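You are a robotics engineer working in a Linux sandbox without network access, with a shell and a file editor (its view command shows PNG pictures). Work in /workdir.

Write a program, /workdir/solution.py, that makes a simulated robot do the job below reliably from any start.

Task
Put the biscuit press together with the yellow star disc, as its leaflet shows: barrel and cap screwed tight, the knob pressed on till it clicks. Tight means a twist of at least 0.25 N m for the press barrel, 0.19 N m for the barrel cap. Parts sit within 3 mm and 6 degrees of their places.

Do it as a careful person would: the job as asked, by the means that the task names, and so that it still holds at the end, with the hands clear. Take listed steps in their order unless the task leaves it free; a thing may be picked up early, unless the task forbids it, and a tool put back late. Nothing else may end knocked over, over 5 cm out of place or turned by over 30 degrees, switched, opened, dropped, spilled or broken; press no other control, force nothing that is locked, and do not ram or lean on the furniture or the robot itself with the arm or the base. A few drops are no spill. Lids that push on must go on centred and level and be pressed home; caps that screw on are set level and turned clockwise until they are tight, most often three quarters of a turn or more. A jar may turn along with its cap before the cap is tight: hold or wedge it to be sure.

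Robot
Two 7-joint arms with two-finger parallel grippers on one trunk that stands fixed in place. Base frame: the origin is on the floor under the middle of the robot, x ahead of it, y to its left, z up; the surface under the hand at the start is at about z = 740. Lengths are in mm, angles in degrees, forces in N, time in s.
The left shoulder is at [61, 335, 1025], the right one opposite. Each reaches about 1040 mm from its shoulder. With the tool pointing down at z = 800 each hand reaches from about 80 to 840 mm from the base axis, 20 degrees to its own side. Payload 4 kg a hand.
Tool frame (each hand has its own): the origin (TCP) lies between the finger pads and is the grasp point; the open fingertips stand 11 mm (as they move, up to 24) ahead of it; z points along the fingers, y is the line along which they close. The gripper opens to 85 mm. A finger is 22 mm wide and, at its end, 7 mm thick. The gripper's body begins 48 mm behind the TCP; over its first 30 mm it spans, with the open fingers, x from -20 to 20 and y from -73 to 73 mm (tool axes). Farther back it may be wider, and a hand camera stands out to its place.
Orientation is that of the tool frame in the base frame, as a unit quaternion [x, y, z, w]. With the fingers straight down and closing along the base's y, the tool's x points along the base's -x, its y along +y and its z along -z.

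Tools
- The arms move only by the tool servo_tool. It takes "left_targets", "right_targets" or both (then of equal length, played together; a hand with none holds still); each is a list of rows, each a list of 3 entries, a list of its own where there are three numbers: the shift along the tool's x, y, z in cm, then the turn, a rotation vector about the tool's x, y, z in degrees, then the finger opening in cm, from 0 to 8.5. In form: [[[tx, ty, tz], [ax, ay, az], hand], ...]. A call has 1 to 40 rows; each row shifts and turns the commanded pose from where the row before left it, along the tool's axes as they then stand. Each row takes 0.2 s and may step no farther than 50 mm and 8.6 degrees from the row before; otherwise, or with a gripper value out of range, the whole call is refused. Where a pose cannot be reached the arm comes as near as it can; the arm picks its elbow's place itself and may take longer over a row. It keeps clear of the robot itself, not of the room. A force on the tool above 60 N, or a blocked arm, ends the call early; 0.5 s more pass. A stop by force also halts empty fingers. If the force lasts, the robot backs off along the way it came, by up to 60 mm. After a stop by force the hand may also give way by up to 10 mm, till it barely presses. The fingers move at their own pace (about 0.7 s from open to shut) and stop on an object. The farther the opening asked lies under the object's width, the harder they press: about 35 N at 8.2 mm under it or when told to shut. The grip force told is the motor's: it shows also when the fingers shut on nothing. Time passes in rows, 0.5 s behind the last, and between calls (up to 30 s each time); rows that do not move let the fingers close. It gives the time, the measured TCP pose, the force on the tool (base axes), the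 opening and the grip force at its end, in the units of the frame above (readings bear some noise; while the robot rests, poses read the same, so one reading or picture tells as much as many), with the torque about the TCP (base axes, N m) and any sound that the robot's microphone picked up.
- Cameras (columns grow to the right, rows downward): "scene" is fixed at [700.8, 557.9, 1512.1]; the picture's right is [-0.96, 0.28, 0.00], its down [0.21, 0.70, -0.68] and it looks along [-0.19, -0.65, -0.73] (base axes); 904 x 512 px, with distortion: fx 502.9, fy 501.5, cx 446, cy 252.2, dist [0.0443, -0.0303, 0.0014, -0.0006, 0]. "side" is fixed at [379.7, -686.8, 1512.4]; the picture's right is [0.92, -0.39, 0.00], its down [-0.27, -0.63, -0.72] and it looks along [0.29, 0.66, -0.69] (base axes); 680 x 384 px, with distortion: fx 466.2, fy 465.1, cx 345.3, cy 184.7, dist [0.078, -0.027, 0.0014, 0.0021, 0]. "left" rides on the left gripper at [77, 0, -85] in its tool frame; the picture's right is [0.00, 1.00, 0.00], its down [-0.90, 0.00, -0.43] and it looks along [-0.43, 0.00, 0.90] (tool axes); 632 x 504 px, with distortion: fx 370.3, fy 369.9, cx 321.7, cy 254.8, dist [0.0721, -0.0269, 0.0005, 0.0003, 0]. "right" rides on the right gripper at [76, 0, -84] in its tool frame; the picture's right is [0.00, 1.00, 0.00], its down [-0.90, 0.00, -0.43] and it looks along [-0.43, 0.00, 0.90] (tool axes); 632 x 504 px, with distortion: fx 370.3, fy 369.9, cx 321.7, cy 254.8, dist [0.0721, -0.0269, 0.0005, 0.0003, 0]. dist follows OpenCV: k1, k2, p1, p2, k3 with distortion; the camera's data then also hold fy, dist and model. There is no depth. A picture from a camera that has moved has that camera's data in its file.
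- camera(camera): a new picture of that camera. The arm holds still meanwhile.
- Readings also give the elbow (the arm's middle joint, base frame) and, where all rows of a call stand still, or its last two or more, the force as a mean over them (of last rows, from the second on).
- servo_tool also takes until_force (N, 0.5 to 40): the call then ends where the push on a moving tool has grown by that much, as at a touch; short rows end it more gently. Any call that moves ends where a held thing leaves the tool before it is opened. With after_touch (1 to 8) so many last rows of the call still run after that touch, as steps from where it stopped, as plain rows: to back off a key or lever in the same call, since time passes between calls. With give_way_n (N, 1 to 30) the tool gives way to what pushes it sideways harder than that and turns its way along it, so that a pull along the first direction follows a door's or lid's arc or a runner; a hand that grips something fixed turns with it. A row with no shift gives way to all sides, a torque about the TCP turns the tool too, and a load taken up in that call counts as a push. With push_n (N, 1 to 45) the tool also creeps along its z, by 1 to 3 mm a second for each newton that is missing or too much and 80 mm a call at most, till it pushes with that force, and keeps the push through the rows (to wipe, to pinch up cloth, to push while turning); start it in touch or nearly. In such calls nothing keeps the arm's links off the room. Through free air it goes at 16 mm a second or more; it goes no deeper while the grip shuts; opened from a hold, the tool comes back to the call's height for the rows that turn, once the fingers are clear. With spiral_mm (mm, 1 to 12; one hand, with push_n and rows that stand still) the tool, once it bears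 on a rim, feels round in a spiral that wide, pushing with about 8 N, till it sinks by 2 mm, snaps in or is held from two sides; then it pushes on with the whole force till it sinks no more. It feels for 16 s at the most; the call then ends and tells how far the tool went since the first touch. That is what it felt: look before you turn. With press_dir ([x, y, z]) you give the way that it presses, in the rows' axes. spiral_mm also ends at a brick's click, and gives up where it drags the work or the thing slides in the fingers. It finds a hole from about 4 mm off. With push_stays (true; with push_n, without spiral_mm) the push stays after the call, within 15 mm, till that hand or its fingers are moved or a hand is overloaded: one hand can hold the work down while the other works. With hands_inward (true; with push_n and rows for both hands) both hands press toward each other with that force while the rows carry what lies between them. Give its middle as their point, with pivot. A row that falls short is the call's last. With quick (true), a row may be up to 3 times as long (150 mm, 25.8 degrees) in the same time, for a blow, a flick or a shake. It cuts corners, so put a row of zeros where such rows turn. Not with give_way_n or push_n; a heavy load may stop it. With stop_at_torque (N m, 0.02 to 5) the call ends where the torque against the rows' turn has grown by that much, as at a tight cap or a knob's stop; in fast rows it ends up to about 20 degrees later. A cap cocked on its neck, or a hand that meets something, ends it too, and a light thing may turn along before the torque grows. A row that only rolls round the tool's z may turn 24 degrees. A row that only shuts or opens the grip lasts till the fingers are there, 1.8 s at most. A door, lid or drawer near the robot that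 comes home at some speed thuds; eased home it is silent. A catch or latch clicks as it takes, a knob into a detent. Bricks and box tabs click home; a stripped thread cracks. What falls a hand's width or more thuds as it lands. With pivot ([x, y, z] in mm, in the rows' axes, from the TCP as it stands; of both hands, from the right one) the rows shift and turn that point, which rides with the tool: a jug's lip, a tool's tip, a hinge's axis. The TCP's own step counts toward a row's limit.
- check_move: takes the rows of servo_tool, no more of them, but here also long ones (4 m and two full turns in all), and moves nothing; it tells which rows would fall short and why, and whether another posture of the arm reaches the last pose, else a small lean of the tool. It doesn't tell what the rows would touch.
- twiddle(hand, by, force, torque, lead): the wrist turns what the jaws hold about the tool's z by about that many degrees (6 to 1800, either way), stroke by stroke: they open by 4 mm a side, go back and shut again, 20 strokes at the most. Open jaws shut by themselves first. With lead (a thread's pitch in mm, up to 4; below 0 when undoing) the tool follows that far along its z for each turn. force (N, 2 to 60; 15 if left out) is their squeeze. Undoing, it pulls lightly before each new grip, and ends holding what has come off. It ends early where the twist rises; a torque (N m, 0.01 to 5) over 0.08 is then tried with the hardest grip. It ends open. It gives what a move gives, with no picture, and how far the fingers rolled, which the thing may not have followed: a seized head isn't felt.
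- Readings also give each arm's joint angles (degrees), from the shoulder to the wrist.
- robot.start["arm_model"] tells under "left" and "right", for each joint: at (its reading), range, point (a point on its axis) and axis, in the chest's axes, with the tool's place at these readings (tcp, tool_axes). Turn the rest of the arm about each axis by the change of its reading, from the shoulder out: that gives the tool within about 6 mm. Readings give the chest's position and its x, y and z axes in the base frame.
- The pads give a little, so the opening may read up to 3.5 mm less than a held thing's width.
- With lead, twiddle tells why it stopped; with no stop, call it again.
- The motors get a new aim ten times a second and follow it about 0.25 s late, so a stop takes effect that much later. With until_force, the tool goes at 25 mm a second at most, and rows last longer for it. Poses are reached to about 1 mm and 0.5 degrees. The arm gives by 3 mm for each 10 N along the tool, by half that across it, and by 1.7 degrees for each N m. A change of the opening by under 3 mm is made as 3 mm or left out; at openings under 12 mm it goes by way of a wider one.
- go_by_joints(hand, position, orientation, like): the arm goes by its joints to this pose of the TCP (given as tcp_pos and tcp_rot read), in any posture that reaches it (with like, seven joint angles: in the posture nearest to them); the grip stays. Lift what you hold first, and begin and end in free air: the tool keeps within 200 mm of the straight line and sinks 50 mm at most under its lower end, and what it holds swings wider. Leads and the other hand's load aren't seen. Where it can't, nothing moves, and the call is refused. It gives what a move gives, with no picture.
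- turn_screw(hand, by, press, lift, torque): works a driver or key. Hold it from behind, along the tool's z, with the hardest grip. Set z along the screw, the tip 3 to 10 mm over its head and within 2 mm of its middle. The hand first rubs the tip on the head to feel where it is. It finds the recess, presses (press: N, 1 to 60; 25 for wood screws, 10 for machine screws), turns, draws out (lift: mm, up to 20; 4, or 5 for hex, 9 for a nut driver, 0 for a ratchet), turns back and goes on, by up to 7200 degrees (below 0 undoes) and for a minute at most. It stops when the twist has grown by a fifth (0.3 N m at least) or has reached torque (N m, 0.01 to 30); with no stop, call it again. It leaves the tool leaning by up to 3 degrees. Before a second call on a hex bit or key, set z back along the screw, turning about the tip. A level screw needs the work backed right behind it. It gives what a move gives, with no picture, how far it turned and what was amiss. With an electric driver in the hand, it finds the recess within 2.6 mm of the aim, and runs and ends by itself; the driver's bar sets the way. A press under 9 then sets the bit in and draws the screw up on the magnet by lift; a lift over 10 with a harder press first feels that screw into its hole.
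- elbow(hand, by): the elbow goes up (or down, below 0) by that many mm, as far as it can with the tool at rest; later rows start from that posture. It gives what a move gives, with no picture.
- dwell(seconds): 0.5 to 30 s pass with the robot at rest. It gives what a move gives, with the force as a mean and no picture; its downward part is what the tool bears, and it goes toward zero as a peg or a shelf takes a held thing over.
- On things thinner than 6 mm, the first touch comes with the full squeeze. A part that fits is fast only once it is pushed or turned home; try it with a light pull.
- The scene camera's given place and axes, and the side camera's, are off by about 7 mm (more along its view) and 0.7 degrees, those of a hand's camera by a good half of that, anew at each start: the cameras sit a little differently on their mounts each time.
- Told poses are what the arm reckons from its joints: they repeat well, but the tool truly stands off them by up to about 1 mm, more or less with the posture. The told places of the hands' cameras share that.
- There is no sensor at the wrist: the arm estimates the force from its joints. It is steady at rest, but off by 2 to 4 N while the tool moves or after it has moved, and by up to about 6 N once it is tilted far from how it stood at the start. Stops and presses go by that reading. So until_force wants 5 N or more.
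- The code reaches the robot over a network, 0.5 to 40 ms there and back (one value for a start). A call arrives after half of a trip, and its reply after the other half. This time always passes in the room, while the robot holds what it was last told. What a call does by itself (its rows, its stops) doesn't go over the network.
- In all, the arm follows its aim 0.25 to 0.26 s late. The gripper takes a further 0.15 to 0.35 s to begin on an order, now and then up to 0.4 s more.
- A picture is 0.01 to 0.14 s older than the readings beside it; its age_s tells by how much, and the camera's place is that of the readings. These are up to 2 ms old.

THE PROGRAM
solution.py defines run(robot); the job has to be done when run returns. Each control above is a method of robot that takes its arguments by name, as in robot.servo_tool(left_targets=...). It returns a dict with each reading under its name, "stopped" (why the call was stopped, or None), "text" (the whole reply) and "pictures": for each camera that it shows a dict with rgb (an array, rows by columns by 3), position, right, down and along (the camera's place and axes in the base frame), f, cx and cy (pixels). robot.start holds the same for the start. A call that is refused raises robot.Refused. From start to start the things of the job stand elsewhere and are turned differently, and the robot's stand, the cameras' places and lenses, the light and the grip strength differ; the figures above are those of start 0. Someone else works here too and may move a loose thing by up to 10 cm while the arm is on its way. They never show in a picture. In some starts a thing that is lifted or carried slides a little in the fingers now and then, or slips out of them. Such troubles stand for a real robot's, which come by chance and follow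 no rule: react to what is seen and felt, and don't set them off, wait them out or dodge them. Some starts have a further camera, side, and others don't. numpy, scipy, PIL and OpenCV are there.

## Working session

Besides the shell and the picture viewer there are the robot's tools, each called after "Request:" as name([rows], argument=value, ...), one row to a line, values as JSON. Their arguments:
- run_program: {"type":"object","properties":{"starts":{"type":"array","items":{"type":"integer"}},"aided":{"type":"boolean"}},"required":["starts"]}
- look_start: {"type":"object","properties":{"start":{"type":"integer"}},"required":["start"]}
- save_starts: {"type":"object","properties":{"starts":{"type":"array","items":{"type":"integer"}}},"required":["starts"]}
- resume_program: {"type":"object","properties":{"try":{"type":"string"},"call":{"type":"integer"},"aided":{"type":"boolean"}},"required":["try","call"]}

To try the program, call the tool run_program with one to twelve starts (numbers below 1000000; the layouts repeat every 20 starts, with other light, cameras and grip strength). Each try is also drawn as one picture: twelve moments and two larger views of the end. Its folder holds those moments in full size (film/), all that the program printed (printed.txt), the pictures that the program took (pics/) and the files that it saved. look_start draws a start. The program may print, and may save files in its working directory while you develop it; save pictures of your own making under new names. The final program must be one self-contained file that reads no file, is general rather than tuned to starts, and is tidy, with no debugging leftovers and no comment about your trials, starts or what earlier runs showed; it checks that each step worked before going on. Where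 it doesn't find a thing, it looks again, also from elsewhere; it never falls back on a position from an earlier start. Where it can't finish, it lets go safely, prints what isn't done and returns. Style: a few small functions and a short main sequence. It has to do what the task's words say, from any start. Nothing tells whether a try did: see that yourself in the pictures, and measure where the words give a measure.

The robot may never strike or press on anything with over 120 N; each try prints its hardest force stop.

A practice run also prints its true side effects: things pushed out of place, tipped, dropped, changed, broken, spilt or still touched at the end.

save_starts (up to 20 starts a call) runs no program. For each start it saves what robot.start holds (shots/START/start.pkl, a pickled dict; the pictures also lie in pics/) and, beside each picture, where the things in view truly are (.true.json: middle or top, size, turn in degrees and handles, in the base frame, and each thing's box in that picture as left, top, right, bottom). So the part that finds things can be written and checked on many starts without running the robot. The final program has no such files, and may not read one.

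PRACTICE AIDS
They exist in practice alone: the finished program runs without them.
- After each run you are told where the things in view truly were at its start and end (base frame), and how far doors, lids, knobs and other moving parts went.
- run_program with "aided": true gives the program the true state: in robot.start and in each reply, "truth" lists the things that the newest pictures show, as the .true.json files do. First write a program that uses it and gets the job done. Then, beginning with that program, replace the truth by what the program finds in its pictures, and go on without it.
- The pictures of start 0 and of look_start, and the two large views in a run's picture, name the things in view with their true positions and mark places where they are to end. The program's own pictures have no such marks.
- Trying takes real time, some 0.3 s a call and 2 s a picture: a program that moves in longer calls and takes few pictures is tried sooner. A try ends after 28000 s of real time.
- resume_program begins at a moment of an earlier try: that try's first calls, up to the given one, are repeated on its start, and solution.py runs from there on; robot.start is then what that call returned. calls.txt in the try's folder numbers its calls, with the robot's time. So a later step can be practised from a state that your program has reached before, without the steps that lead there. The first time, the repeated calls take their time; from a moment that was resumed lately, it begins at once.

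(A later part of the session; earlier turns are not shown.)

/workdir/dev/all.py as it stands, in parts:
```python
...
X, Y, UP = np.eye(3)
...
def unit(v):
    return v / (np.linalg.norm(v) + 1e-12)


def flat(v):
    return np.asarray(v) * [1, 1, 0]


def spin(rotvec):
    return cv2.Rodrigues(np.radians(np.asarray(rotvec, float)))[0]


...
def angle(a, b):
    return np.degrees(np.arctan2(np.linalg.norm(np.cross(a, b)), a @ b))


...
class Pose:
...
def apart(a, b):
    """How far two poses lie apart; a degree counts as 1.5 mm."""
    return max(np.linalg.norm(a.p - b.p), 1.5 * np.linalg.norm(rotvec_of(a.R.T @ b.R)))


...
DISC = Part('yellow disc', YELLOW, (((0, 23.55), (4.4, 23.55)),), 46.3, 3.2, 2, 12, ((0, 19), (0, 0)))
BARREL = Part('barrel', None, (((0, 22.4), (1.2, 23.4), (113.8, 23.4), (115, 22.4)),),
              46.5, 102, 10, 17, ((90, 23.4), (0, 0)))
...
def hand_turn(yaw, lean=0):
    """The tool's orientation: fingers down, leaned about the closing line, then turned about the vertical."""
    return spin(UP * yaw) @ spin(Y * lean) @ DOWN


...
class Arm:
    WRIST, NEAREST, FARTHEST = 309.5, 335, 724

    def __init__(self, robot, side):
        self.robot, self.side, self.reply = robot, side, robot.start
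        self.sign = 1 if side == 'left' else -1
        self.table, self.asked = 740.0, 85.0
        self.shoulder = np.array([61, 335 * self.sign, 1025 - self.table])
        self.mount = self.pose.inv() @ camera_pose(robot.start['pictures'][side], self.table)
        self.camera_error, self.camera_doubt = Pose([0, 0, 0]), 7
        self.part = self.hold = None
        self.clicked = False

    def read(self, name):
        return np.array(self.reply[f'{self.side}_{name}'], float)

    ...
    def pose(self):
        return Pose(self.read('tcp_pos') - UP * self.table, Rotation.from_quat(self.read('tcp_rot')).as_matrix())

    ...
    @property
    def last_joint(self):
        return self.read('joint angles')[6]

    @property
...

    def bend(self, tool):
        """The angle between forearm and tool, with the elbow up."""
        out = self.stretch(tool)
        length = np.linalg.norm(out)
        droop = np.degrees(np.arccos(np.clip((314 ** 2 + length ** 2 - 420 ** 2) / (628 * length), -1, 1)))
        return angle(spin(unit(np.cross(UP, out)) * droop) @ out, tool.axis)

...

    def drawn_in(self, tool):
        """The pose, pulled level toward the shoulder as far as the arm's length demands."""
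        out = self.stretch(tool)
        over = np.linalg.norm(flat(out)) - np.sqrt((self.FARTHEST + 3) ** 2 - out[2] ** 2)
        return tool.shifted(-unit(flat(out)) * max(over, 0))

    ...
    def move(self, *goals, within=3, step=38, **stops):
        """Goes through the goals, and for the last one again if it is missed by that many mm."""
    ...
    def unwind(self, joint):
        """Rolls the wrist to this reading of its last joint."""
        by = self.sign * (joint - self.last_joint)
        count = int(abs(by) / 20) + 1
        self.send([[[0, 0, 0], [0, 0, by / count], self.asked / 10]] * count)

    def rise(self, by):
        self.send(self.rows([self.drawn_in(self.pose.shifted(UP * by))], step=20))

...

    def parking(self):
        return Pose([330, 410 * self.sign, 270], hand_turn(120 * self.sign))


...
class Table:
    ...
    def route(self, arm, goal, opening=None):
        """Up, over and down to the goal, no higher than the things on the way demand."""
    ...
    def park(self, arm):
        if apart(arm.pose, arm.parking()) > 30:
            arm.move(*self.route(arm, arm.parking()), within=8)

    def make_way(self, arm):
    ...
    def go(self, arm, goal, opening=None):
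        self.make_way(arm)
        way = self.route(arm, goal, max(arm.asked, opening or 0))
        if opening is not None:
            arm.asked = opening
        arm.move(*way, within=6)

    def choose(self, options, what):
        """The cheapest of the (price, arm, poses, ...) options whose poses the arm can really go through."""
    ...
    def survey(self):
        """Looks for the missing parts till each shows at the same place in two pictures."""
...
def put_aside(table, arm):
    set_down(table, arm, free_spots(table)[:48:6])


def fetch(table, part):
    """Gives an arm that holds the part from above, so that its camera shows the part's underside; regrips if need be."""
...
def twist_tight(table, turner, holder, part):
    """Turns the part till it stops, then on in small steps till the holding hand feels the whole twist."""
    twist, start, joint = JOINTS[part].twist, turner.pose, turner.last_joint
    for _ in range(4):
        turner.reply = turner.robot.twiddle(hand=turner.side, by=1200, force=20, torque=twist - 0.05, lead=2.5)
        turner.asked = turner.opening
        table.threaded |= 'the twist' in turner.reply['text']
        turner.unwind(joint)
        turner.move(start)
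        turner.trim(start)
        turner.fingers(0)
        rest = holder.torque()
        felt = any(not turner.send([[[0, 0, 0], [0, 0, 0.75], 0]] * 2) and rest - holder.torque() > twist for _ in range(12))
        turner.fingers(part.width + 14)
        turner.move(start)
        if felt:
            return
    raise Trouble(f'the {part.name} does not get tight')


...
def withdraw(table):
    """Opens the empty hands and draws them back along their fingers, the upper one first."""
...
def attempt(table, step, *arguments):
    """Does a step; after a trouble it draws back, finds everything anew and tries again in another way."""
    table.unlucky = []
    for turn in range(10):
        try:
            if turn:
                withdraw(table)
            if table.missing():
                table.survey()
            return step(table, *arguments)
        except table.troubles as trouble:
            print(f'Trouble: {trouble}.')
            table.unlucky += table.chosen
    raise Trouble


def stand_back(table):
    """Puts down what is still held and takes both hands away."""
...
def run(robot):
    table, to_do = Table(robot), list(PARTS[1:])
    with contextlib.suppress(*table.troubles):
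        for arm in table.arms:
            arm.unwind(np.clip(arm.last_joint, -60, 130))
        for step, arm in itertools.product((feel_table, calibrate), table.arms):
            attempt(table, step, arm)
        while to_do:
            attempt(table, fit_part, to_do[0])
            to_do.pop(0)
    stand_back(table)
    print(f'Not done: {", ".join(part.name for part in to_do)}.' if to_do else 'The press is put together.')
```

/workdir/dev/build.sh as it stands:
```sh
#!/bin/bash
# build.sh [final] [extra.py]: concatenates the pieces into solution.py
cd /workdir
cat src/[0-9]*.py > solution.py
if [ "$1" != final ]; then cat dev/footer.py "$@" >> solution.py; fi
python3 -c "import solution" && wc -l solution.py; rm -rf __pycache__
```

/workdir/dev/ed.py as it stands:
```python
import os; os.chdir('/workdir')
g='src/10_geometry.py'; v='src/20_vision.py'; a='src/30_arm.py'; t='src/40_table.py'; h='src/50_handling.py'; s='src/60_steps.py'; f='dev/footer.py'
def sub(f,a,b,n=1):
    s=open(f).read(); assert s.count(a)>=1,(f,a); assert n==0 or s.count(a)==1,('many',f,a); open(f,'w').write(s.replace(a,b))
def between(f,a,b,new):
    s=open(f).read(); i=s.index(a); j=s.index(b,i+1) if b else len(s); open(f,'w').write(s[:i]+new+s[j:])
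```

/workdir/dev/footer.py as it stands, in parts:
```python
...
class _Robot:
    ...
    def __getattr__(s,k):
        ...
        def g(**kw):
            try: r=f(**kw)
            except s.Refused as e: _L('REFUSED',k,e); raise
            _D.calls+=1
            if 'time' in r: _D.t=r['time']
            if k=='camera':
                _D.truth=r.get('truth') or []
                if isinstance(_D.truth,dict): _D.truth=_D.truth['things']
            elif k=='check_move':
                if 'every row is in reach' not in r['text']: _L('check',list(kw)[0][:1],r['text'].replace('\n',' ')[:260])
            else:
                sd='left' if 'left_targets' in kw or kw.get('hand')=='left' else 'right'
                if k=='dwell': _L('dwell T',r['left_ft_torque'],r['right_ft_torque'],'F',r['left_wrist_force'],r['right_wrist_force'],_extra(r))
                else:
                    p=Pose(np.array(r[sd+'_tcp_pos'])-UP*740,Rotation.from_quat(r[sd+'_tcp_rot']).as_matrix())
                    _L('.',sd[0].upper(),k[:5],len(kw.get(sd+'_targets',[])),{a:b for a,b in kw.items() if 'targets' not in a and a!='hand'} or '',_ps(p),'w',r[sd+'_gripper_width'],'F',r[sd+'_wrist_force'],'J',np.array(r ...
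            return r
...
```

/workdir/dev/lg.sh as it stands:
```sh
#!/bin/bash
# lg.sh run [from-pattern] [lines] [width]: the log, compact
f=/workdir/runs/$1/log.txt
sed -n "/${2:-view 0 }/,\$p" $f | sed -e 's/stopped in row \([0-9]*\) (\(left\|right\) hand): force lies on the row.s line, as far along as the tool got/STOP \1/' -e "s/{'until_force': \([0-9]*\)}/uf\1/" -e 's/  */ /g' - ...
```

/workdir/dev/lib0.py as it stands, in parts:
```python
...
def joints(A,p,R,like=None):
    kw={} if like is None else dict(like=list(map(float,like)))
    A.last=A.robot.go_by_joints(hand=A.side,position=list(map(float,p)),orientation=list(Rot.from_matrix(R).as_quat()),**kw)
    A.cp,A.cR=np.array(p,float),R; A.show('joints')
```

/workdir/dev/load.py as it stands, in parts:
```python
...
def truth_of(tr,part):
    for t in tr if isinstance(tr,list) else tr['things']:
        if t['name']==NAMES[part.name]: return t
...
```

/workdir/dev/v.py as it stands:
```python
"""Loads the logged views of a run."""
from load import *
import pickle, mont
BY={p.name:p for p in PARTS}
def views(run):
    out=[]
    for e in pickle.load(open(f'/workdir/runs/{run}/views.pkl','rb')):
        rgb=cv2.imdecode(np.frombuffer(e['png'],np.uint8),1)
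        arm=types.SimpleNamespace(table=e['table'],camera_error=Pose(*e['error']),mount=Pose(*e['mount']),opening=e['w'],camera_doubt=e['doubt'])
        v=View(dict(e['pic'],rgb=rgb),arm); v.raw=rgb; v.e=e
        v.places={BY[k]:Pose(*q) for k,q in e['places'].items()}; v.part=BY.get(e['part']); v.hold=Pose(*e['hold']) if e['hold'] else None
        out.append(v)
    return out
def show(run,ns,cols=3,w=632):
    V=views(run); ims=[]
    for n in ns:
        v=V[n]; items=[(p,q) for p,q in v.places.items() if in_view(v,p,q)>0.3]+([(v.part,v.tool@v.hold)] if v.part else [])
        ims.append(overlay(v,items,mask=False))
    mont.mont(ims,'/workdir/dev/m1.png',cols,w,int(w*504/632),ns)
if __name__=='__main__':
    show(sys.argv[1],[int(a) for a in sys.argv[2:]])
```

```bash
cd /workdir && dev/lg.sh 022_start108 '> pick yellow' 64 200
```

```text
 118.0 c63 > pick yellow disc
 121.2 c65 . R 11 [ 714.7 -203.5 96.9] yaw 180 lean 8.0 w 62.3 F [0.7, -0.4, -0.3] J [ 18 54 14 61 -12 58 -5] 
 121.2 c66 view 18 right
 121.2 c66 = see yellow disc [ 715.6 -209.1 19. ] score 0.89 share 1.00 err [ 0.6 -1.1 0.2] true [715.0, -208.0, 761.0] tilt 0 yaw 107.0
 122.2 c67 . R 2 [ 712.6 -208.3 69.6] yaw -180 lean 8.0 w 62.3 F [0.9, -0.7, 1.0] J [ 17 55 14 64 -12 54 -4] 
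 124.1 c68 . R 7 uf10 [ 713.2 -209.4 41.3] yaw 180 lean 8.0 w 62.3 F [0.4, -0.1, 1.7] J [ 17 58 13 65 -12 51 -4] 
 124.1 c69 view 19 right
 124.1 c69 = see yellow disc [ 715.6 -208.9 19. ] score 0.94 share 1.00 err [ 0.6 -0.9 0.2] true [715.0, -208.0, 761.0] tilt 0 yaw 107.0
 125.5 c70 . R 1 [ 713.9 -208.8 42. ] yaw 180 lean 8.1 w 46.7 F [0.3, -0.3, 2.1] J [ 17 57 13 65 -12 51 -3] 
 126.2 c71 . R 1 [ 713.9 -208.8 42. ] yaw 180 lean 8.1 w 46.7 F [0.4, -0.4, 2.3] J [ 17 57 13 65 -12 51 -3] 
 127.0 c72 . R 3 [ 714.1 -208.9 67.6] yaw 180 lean 8.3 w 37.2 F [1.3, 0.3, 0.8] J [ 17 56 13 64 -12 54 -4] stopped in row 3 (right hand): the held thing left the tool; the commanded pose is now the me
 127.0 c72 TROUBLE in pick the yellow disc slipped out of the fingers
 127.0 c72 > withdraw 
 127.0 c72 = lose LOST yellow disc [ 715.9 -208.8 0. ]
 128.2 c73 . R 1 [ 714.1 -209. 67.4] yaw 180 lean 8.1 w 51.1 F [1.5, 0.1, 0.9] J [ 17 56 13 64 -12 54 -4] 
 128.8 c74 . R 1 [ 714.1 -209. 67.3] yaw 180 lean 8.1 w 51.1 F [1.5, 0.1, 0.9] J [ 17 56 13 64 -12 54 -4] 
 130.4 c75 . R 5 [ 704.9 -209.3 132. ] yaw 180 lean 8.3 w 51.1 F [0.8, -0.1, 1.1] J [ 17 50 14 63 -11 60 -4] 
 130.4 c75 > survey 
 132.3 c77 . R 7 [ 680.9 -240.3 298.8] yaw -140 lean 15.0 w 85.1 F [0.7, -0.3, 0.7] J [ 4 36 0 59 -9 73 38] 
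 132.3 c78 view 20 right
 136.3 c80 . R 12 [ 614.5 -211.6 298. ] yaw -60 lean 0.2 w 85.1 F [0.4, -0.3, 0.3] J [ 6 38 -14 55 9 88 103] 
 136.3 c81 view 21 right
 136.3 c81 = lose LOST knob [723.3 -80.8 -0. ]
 140.8 c83 . R 7 [621.9 -43.5 282.5] yaw -20 lean 15.2 w 85.1 F [0.3, -1.2, -1.3] J [ 25 40 -17 56 24 78 119] 
 140.8 c84 view 22 right
 146.0 c85 . R 15 [ 329.7 -409.8 269.4] yaw -120 lean 0.3 w 85.1 F [1.5, 0.5, 1.0] J [ -9 -1 8 115 0 66 77] 
 149.9 c87 . L 17 [597.8 127.9 297.3] yaw 0 lean 0.4 w 85.1 F [0.7, 1.0, -0.4] J [ 8 42 -30 52 20 91 148] 
 149.9 c88 view 23 left
 155.1 c90 . L 10 [ 548. -169.3 246.3] yaw 0 lean 30.1 w 85.1 F [-1.8, 0.9, -0.8] J [ 48 46 -19 59 43 66 106] 
 155.1 c91 view 24 left
 161.2 c92 . L 18 [330.9 411. 272.9] yaw 120 lean 0.5 w 85.1 F [1.4, -1.3, 0.2] J [ -4 -2 12 114 1 67 76] 
 166.3 c94 . R 23 [ 705.6 -273.2 282.2] yaw 80 lean 14.7 w 85.1 F [1.7, -0.6, 0.5] J [ 5 49 23 38 -32 94 -92] 
 166.3 c95 view 25 right
 172.0 c96 . R 23 [ 330.6 -411.8 269.6] yaw -120 lean 0.0 w 85.1 F [1.6, 0.2, 0.1] J [-10 -1 7 115 0 66 77] 
 175.9 c98 . L 17 [449.3 -61.3 299.9] yaw 0 lean 0.2 w 85.1 F [-1.4, 1.2, 0.3] J [ 35 36 -21 59 12 87 127] 
 175.9 c99 view 26 left
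 179.8 c101 . L 13 [643.4 329.5 299. ] yaw 40 lean 0.5 w 85.1 F [0.0, 0.0, 0.0] J [ -4 41 -9 49 6 91 137] 
 179.8 c102 view 27 left
 183.1 c104 . L 12 [704.4 -47.9 274.7] yaw 100 lean 29.8 w 85.1 F [1.2, 2.7, -0.8] J [ 18 55 -9 32 -18 77 60] 
 183.1 c105 view 28 left
 183.1 c105 = survey plunger [645.9 -13.4 0. ] ax [0. 0. 1.]; barrel [734.3 -34.6 23.4] ax [0. 1. 0.]; cap [513.5 -64.6 -0. ] ax [0. 0. 1.]; foot [400.8 39.3 0. ] ax [0. 0. 1.]; knob [722.6 -78.9 0. ]
 183.1 c105 > fit_part yellow disc
 183.1 c105 > place_foot 
 183.1 c105 > insert yellow disc
 183.1 c105 > pick yellow disc
 189.3 c106 . L 17 [330.3 409.8 269.3] yaw 120 lean 0.0 w 85.1 F [0.4, 0.1, 0.2] J [-10 -1 7 115 0 66 77] 
 192.8 c108 . R 15 [ 723.8 -159.9 96.4] yaw -90 lean 7.9 w 62.3 F [0.8, 0.3, -0.3] J [17 67 -1 31 9 85 71] 
 192.8 c109 view 29 right
 192.8 c109 = lose LOST yellow disc [ 724.8 -164.2 19. ]
 192.8 c109 TROUBLE in see the yellow disc is no longer where it was
 192.8 c109 > withdraw 
 194.2 c110 . R 1 [ 723.8 -159.8 96.5] yaw -90 lean 7.9 w 76.4 F [0.5, 0.3, -0.2] J [17 67 -1 31 8 85 71] 
 194.9 c111 . R 1 [ 723.8 -159.8 96.5] yaw -90 lean 7.9 w 76.4 F [0.6, 0.3, -0.2] J [17 67 -1 31 8 85 71] 
 196.4 c112 . R 5 [ 723.7 -151. 161.1] yaw -90 lean 7.8 w 76.4 F [0.0, -0.5, -0.3] J [18 67 -1 20 8 96 72] 
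 196.4 c112 > survey 
 198.8 c114 . R 9 [ 688.6 -196.1 297.6] yaw -140 lean 14.9 w 85.1 F [1.1, -1.0, 0.9] J [ 7 38 -2 55 -7 74 32] 
 198.8 c115 view 30 right
 203.2 c117 . R 12 [ 615.6 -211.7 300.3] yaw -60 lean 0.3 w 85.1 F [2.0, 0.5, 0.5] J [ 4 38 -16 54 10 89 102] 
 203.2 c118 view 31 right
 203.2 c118 = survey plunger [645.5 -14.9 0. ] ax [0. 0. 1.]; barrel [733.5 -35.9 23.4] ax [0. 1. 0.]; cap [513.5 -64.6 -0. ] ax [0. 0. 1.]; foot [400.8 39.3 0. ] ax [0. 0. 1.]; knob [724. -80.2 0. ] 
 203.2 c118 > fit_part yellow disc
 203.2 c118 > place_foot 
 203.2 c118 > insert yellow disc
 203.2 c118 > pick yellow disc
```

```bash
cd /workdir && grep -n "\. L servo [0-9][0-9]\|\. L servo [5-9] " runs/022_start106/log.txt | sed -e 's/  */ /g' -e 's/F \[[^]]*\]//' -e "s/{'until_force': \([0-9]*\)}/uf\1/" | cut -c1-110 | head -50; python3 - <<'E'
import pickle,numpy as np
s=pickle.load(open('/workdir/shots/0/start.pkl','rb'))
for sd in ('left','right'):
    m=s['arm_model'][sd]
    print(m if isinstance(m,str) else {k:v for k,v in m.items()})
E
```

```text
6: 17.7 c3 . L servo 17 [330. 410.6 269.6] yaw 120 lean 0.2 w 85.1  J [ 77 -21 75 116 21 71 50] 
10: 32.5 c9 . L servo 12 [606.3 110.6 299.5] yaw 40 lean 0.1 w 85.1  J [ 32 42 26 49 -17 92 127] 
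12: 38.7 c12 . L servo 7 [467.8 -15.5 301.5] yaw 0 lean 0.4 w 85.1  J [ 49 32 16 65 -9 84 146] 
16: 43.9 c15 . L servo 13 [399.6 81.4 45.2] yaw 75 lean 0.4 w 0.0  J [ 56 40 29 111 -30 37 97] 
17: 47.9 c16 . L servo 28 uf6 [399.8 80.6 23.9] yaw 75 lean 0.4 w 0.0  J [ 54 42 26 112 -32 34 99] stopped in 
20: 51.9 c18 . L servo 12 [330.5 410.1 268.8] yaw 120 lean 0.1 w 0.0  J [ 49 -5 63 116 5 66 71] 
46: 90.7 c41 . L servo 15 [382.8 76.9 139.7] yaw 17 lean 0.3 w 85.1  J [ 58 27 28 108 -17 49 142] 
53: 94.2 c45 . L servo 5 [383. 77.2 205.4] yaw 17 lean 0.3 w 85.1  J [ 61 21 32 103 -13 60 138] 
55: 97.8 c47 . L servo 15 [539.3 125.4 299.8] yaw 120 lean 0.4 w 85.1  J [ 52 36 57 70 -30 88 59] 
57: 101.1 c49 . L servo 11 [330.1 410.1 270.2] yaw 120 lean 0.0 w 85.1  J [ 59 -8 70 116 8 67 68] 
61: 110.9 c55 . L servo 15 [495.9 146.8 298.5] yaw 20 lean 0.3 w 85.1  J [ 51 27 46 80 -19 82 154] 
66: 113.6 c57 . L servo 7 [363.8 68.3 141.1] yaw 43 lean 0.4 w 85.1  J [ 74 30 48 111 -28 52 125] 
72: 120.5 c61 . L servo 20 [429. 43.8 79.6] yaw 132 lean 0.2 w 85.1  J [ 74 51 62 102 -52 62 55] 
75: 124.9 c63 . L servo 19 [403.5 24.3 54.7] yaw -137 lean 0.3 w 85.1  J [ 84 64 78 104 -67 73 -28] 
78: 126.8 c65 . L servo 6 [441.9 -19.6 139.4] yaw -137 lean 0.2 w 85.1  J [ 80 60 81 87 -60 84 -40] 
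84: 132.6 c67 . L servo 17 [330.1 410.4 268.6] yaw 120 lean 0.3 w 85.1  J [101 4 126 116 -4 66 86] 
146: 190.3 c111 . L servo 18 [729.4 -10.5 84.4] yaw 112 lean 55.0 w 72.3  J [162 -76 121 77 13 18 64] 
150: 193.2 c114 . L servo 7 uf10 [727. -8.8 29. ] yaw 112 lean 54.9 w 72.3  J [162 -82 121 77 15 15 66] 
165: 203.0 c129 . L servo 21 [436.8 101.3 161.3] yaw -165 lean 34.9 w 47.2  J [166 -69 102 75 33 95 -72] 
177: 212.3 c138 . L servo 8 uf6 [410.9 23.9 127. ] yaw -165 lean 35.8 w 47.2  J [175 -72 105 74 33 90 -77] 
203: 219.5 c161 . L servo 5 [427.3 27.8 188.7] yaw -165 lean 35.7 w 75.2  J [175 -75 90 67 40 102 -84] left ha
221: 223.0 c176 . L servo 13 [328.1 409.7 271.7] yaw 120 lean 0.2 w 75.2  J [112 -64 50 116 47 110 -5] 
323: 329.7 c259 . L servo 12 [421. 106.4 51.1] yaw 80 lean 64.0 w 75.2  J [ 127 -120 82 114 69 62 50] the left
331: 336.4 c265 . L servo 5 [430.1 164.4 79.5] yaw 80 lean 64.0 w 85.1  J [ 120 -110 86 111 55 61 61] hardest 
335: 339.3 c266 . L servo 12 [329.5 409.4 269.5] yaw 120 lean 0.1 w 85.1  J [ 95 -44 65 116 39 87 19] hardest 
347: 357.4 c277 . L servo 12 [399.5 21.5 210. ] yaw 135 lean 0.2 w 75.9  J [ 66 28 36 93 -18 64 19] hardest pr
357: 370.9 c285 . L servo 8 uf10 [403.1 21.7 134.5] yaw 135 lean 0.3 w 75.9  J [ 63 34 32 99 -22 54 23] hardes
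359: 432.3 c287 . L servo 5 [399.7 23. 132.7] yaw 89 lean 1.0 w 69.3  J [ 59 33 26 100 -19 52 66] hardest pres
360: 434.4 c288 . L servo 8 [403.7 22.1 135.1] yaw 135 lean 0.2 w 69.3  J [ 67 35 39 99 -26 55 27] hardest pre
375: 448.7 c302 . L servo 5 [404.1 21.5 199.5] yaw 135 lean 0.6 w 75.2  J [ 68 30 41 93 -22 65 24] hardest pre
387: 463.8 c313 . L servo 24 uf6 [401.8 24.6 154.7] yaw 120 lean 0.2 w 36.0  J [ 66 32 36 98 -22 57 38] hardes
398: 470.1 c319 . L servo 7 uf10 [497.5 -16.3 147. ] yaw 130 lean 0.1 w 36.0  J [ 57 45 36 77 -27 67 31] harde
404: 477.6 c325 . L servo 8 [446.6 72.8 304.7] yaw 120 lean 0.4 w 9.9  J [ 60 24 40 81 -15 80 40] hardest pres
416: 493.1 c334 . L servo 40 uf6 [400.5 25.8 164.3] yaw 120 lean 1.7 w 9.9  J [ 66 30 36 100 -22 55 38] hardes
428: 506.6 c345 . L servo 23 uf6 [403. 23. 187.6] yaw 105 lean 0.3 w 0.0  J [ 62 29 31 95 -16 61 48] hardest p
435: 510.9 c348 . L servo 10 [523.7 157.2 76.7] yaw 130 lean 0.3 w 83.2  J [ 41 43 33 95 -28 50 54] hardest pr
439: 513.9 c351 . L servo 7 uf10 [523.7 156. 21.6] yaw 130 lean 0.3 w 83.2  J [ 38 48 28 97 -32 43 56] hardest
445: 519.6 c357 . L servo 9 [459.7 59.5 210.7] yaw 105 lean 0.1 w 56.8  J [ 54 30 31 88 -16 66 55] hardest pre
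452: 521.4 c359 . L servo 5 [459.1 58.9 275.9] yaw 105 lean 0.1 w 56.8  J [ 54 27 32 81 -14 77 53] hardest pre
454: 524.2 c360 . L servo 11 [330.1 410.7 267.8] yaw 120 lean 0.4 w 56.8  J [ 31 -3 47 116 2 66 75] hardest pr
472: 549.8 c381 . L servo 11 [367.8 83.1 210.7] yaw 45 lean 0.8 w 56.8  J [ 58 18 26 105 -10 59 107] hardest p
479: 558.8 c385 . L servo 31 uf6 [398.4 21.5 149.3] yaw 45 lean 0.9 w 56.8  J [ 57 31 22 98 -15 55 106] hardes
485: 565.2 c391 . L servo 9 [402.2 24.6 227.1] yaw 105 lean 0.2 w 60.4  J [ 68 27 39 92 -18 68 51] hardest pre
491: 575.2 c396 . L servo 40 uf6 [400.5 21. 164. ] yaw 105 lean 0.1 w 36.0  J [ 66 32 36 97 -21 58 53] hardest
492: 576.7 c397 . L servo 5 [400.3 22.1 232.5] yaw 105 lean 0.3 w 36.3  J [ 66 26 37 91 -17 68 49] hardest pre
495: 579.7 c398 . L servo 12 [329.1 409.1 271.3] yaw 120 lean 0.1 w 36.3  J [ 49 -6 62 116 5 67 70] hardest pr
496: 582.8 c400 . L servo 12 [401. 20.9 215.6] yaw 165 lean 0.1 w 76.6  J [ 70 29 43 92 -21 67 -8] hardest pre
506: 595.2 c408 . L servo 8 uf10 [400.2 21.7 142.5] yaw 165 lean 0.1 w 76.6  J [ 68 34 40 99 -26 56 -3] hardes
509: 655.4 c411 . L servo 7 [400. 21.3 141.5] yaw 165 lean 0.2 w 71.3  J [ 68 34 39 99 -25 56 -4] hardest pres
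532: 677.2 c433 . L servo 5 [399.7 21.5 207. ] yaw 165 lean 0.4 w 85.1  J [ 69 29 40 93 -20 65 -9] hardest pre
{'at': [7.56, 20.69, -30.99, 80.66, 10.6, 81.56, 141.35], 'range': [[-175.0, 175.0], [-126.0, 126.0], [-175.0, 175.0], [2.0, 145.0], [-175.0, 175.0], [-117.0, 117.0], [-175.0, 175.0]], 'point': [[60.0, 330.0, -128.4], [60.7, 335.3, 0.0], [135.2, 331.9, 196.8], [205.1, 317.1, 394.8], [362.8, 183.8, 365.3], [444.7, 118.5, 349.7], [444.6, 118.4, 182.3]], 'axis': [[0.0, 0.0, -1.0], [0.1316, 0.9913, 0.0], [0.3502, -0.0465, 0.9355], [0.5903, 0.7864, -0.1819], [0.7744, -0.6154, -0.147], [0.6221, 0.7829, 0.0001], [-0.0002, 0.0002, -1.0]], 'slides': [False, False, False, False, False, False, False], 'tcp': [444.6, 118.4, 40.2], 'tool_axes': [[-1.0, -0.0031, 0.0002], [-0.0031, 1.0, 0.0002], [-0.0002, 0.0002, -1.0]]}
{'at': [-43.04, 33.96, -83.13, 86.92, 33.74, 88.69, 140.34], 'range': [[-175.0, 175.0], [-126.0, 126.0], [-175.0, 175.0], [2.0, 145.0], [-175.0, 175.0], [-117.0, 117.0], [-175.0, 175.0]], 'point': [[60.0, -330.0, -128.4], [56.3, -333.9, 0.0], [137.9, -418.8, 174.5], [220.5, -494.9, 352.5], [377.9, -358.1, 351.4], [459.4, -290.6, 349.1], [459.5, -290.4, 181.6]], 'axis': [[0.0, 0.0, 1.0], [0.6825, 0.7308, 0.0], [-0.4083, 0.3813, -0.8294], [-0.5201, 0.6495, 0.5547], [-0.7711, -0.6364, 0.0221], [-0.6366, 0.7712, -0.0007], [-0.001, 0.0, 1.0]], 'slides': [False, False, False, False, False, False, False], 'tcp': [459.6, -290.4, 39.6], 'tool_axes': [[-1.0, 0.0022, -0.001], [0.0022, 1.0, 0.0], [0.001, 0.0, -1.0]]}
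```

```bash
cd /workdir/dev && export OMP_NUM_THREADS=1 OPENBLAS_NUM_THREADS=1; python3 v.py 022_start108 19 20 21 29 30 33; python3 - <<'E'
from v import *
V=views('022_start108')
print(truth_of(V[29].e['truth'],DISC)); print([t for t in V[29].e['truth'] if 'rest' in t['name']])
E
```

```text
{'name': 'yellow star disc', 'centre': [725.0, -167.0, 749.0], 'size': [47.0, 47.0, 5.0], 'yaw': 89.0, 'tilt': 18, 'foot_top_z': [738.0, 761.0]}
[{'name': 'disc rest', 'centre': [715.0, -208.0, 749.0], 'size': [210.0, 52.0, 19.0], 'yaw': -163.0, 'tilt': 0, 'foot_top_z': [740.0, 759.0]}]
```

View /workdir/dev/m1.png

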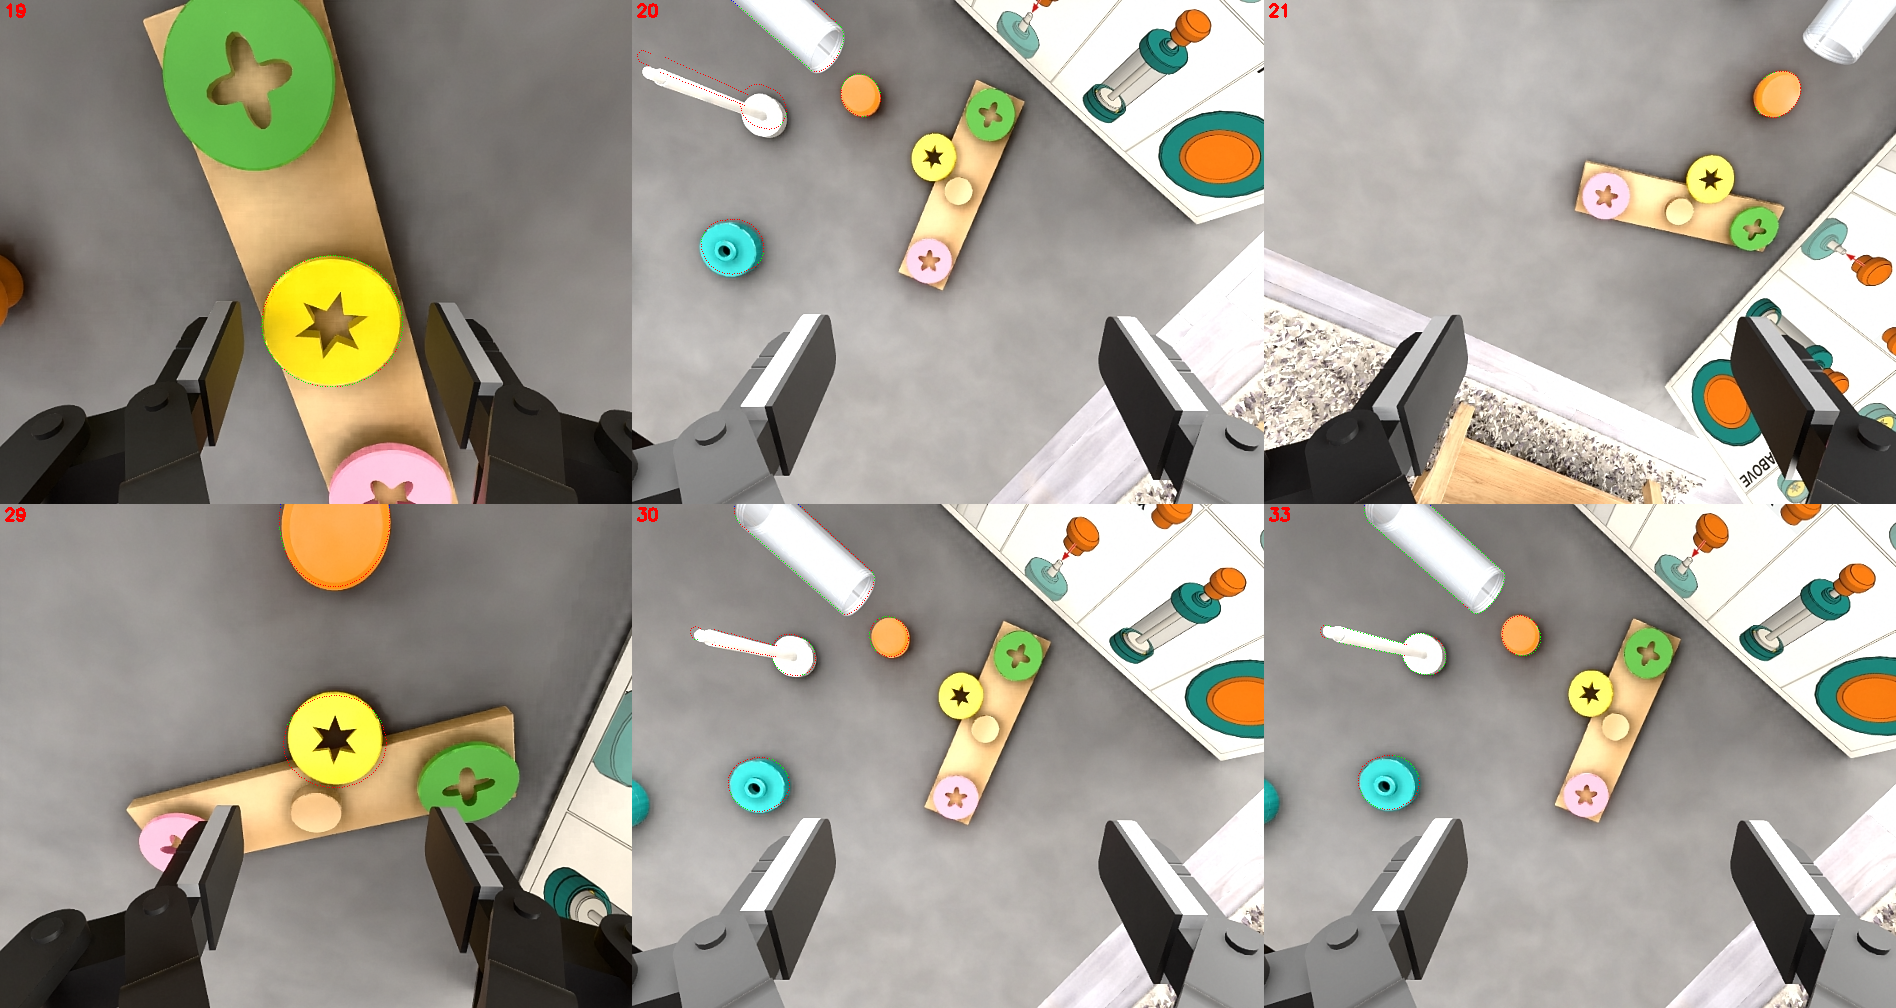

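```bash
cd /workdir && export OMP_NUM_THREADS=1 OPENBLAS_NUM_THREADS=1; PYTHONPATH=dev python3 - <<'E'
from ed import *
# ---- posture
sub(a,"""    WRIST, NEAREST, FARTHEST = 309.5, 335, 724
""","""    UPPER, FORE, WRIST, NEAREST, FARTHEST = 420, 314, 309.5, 335, 724
    AT_EASE = [-23, 17, 0, 97, 0, 66, 84]
""")
sub(a,"""        self.part = self.hold = None
        self.clicked = False
""","""        self.part = self.hold = None
        self.hold_unsure = self.clicked = False
        self.parking = Pose([440, 500 * self.sign, 275], hand_turn(120 * self.sign))
""")
sub(a,"""    def last_joint(self):
        return self.read('joint angles')[6]
""","""    def joints(self):
        return self.read('joint angles')
""")
sub(a,"self.last_joint","self.joints[6]")
sub(s,"turner.last_joint","turner.joints[6]")
between(a,"    def bend(self, tool):","    def drawn_in(",'''    def elbow_for(self, tool):
        """The elbow at its highest, from the shoulder."""
        out = self.stretch(tool)
        length = np.linalg.norm(out)
        lift = np.arccos(np.clip((self.UPPER ** 2 + length ** 2 - self.FORE ** 2) / (2 * self.UPPER * length), -1, 1))
        return spin(unit(np.cross(out, UP)) * np.degrees(lift)) @ out * self.UPPER / length

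    def reaches(self, tool):
        out = self.stretch(tool)
        return (self.NEAREST < np.linalg.norm(out) < self.FARTHEST and 20 < self.roll(tool) < 300
                and self.elbow_for(tool) @ unit(flat(out)) > 50)

    def effort(self, tool):
        """A rough price for taking this pose: travel, lean and joints near their ends count."""
        out, roll = self.stretch(tool), self.roll(tool)
        stretch, bend = np.linalg.norm(out), angle(out - self.elbow_for(tool), tool.axis)
        return (np.linalg.norm(tool.p - self.pose.p) / 100 + abs(roll - self.roll(self.pose)) / 80 + abs(roll - 150) / 40
                + angle(tool.axis, -UP) / 3 + max(stretch - 670, 400 - stretch, 0) / 10 + max(40 - bend, bend - 95, 0) / 2)

''')
between(a,"    def parking(self):",None,'''    def raise_elbow(self):
        """The elbow drifts down as the arm moves about; this brings it back up."""
        if abs(self.joints[2]) > 15:
            self.reply = self.robot.elbow(hand=self.side, by=300)

    def untangle(self):
        """Goes high and then to the parking place, in the posture that leaves the joints most room."""
        self.rise(max(290 - self.pose.p[2], 0))
        self.reply = self.robot.go_by_joints(hand=self.side, position=list(self.parking.p + UP * self.table),
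                                             orientation=list(Rotation.from_matrix(self.parking.R).as_quat()),
                                             like=self.AT_EASE)


''')
sub(t,"""        if apart(arm.pose, arm.parking()) > 30:
            arm.move(*self.route(arm, arm.parking()), within=8)
""","""        if apart(arm.pose, arm.parking) > 30:
            arm.move(*self.route(arm, arm.parking), within=8)
            arm.raise_elbow()
""")
sub(t,"""        arm.move(*way, within=6)
""","""        arm.move(*way, within=6)
        arm.raise_elbow()
""")
sub(s,"""            arm.unwind(np.clip(arm.last_joint, -60, 130))
""","""            arm.untangle()
""")
sub(s,"""            if turn:
                withdraw(table)
""","""            if turn:
                withdraw(table)
            for arm in table.arms:
                if arm.joints[1] < 0 or np.abs(arm.joints).max() > 165:
                    arm.untangle()
""")
sub(f,"'J',np.array(r[sd+'_joint angles']).round().astype(int)","'J',np.array(r[sd+'_joint angles']).round().astype(int),'ez',round(r[sd+'_elbow'][2]-740)")
sub(f,"{a:b for a,b in kw.items() if 'targets' not in a and a!='hand'}","{a:b for a,b in kw.items() if 'targets' not in a and a not in('hand','position','orientation','like')}")
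E
cat > dev/exp.py <<'E'
def _run(robot):
    table=Table(robot)
    for arm in table.arms: arm.untangle()
    table.survey()
    for step, arm in itertools.product((feel_table, calibrate), table.arms):
        attempt(table, step, arm)
    arm=fetch(table,BARREL)
    put_aside(table,arm)
    stand_back(table)
E
dev/build.sh dev/exp.py
```

```text
1376 solution.py
```

Request:
run_program(starts=[109,103], aided=true)

```text
start 109: the program ran to its end; ended at 201 s after 128 calls; force stops 0; side effects: none; picture: runs/023_start109/film.png
truly, at the start (base frame, mm): biscuit press foot middle [739.0, 148.0, 752.0], turned 110.0 degrees; yellow star disc middle [596.0, -280.0, 761.0], turned 77.0 degrees; press plunger middle [772.0, -140.0, 813.0], turned -14.0 degrees; press barrel middle [679.0, -17.0, 763.0], turned 60.0 degrees; barrel cap middle [539.0, 118.0, 750.0], turned -151.0 degrees; plunger knob middle [531.0, 32.0, 754.0], turned 149.0 degrees; pink flower disc middle [520.0, -262.0, 761.0], turned 77.0 degrees; pressing block middle [580.0, 335.0, 752.0], turned 90.0 degrees; disc rest middle [596.0, -280.0, 749.0], turned 167.0 degrees; green clover disc middle [672.0, -298.0, 761.0], turned 77.0 degrees; strainer plate middle [590.0, 440.0, 748.0], turned 90.0 degrees; pressing block middle [670.0, 335.0, 752.0], turned 90.0 degrees; pressing plate middle [710.0, 440.0, 753.0], turned 90.0 degrees; thrust collar middle [755.0, 335.0, 744.0], turned 90.0 degrees
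truly, at the end (base frame, mm): biscuit press foot middle [398.0, -2.0, 752.0], turned 143.0 degrees; yellow star disc middle [596.0, -280.0, 761.0], turned 77.0 degrees; press plunger middle [772.0, -140.0, 813.0], turned -14.0 degrees; press barrel middle [501.0, -100.0, 797.0], turned 81.0 degrees; barrel cap middle [539.0, 118.0, 750.0], turned -151.0 degrees; plunger knob middle [531.0, 32.0, 754.0], turned 149.0 degrees; pressing block middle [580.0, 335.0, 752.0], turned 90.0 degrees; pink flower disc middle [520.0, -262.0, 761.0], turned 77.0 degrees; disc rest middle [596.0, -280.0, 749.0], turned 167.0 degrees; pressing block middle [670.0, 335.0, 752.0], turned 90.0 degrees; green clover disc middle [672.0, -298.0, 761.0], turned 77.0 degrees
Trouble: the foot is no longer where it was.
t=201 calls=128 views=28 cpu=27

start 103: the program ran to its end; ended at 186 s after 99 calls; force stops 0; side effects: none; picture: runs/023_start103/film.png
truly, at the start (base frame, mm): biscuit press foot middle [668.0, -209.0, 752.0], turned 10.0 degrees; yellow star disc middle [599.0, -376.0, 761.0], turned 71.0 degrees; press plunger middle [671.0, -125.0, 813.0], turned 48.0 degrees; press barrel middle [637.0, 103.0, 763.0], turned -17.0 degrees; barrel cap middle [756.0, -211.0, 750.0], turned 110.0 degrees; plunger knob middle [519.0, -75.0, 754.0], turned 37.0 degrees; pink flower disc middle [526.0, -350.0, 761.0], turned 71.0 degrees; disc rest middle [599.0, -376.0, 749.0], turned 161.0 degrees; green clover disc middle [673.0, -402.0, 761.0], turned 71.0 degrees; pressing block middle [580.0, 285.0, 752.0], turned 90.0 degrees; pressing block middle [670.0, 285.0, 752.0], turned 90.0 degrees
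truly, at the end (base frame, mm): 
t=186 calls=99 views=21 cpu=24
```

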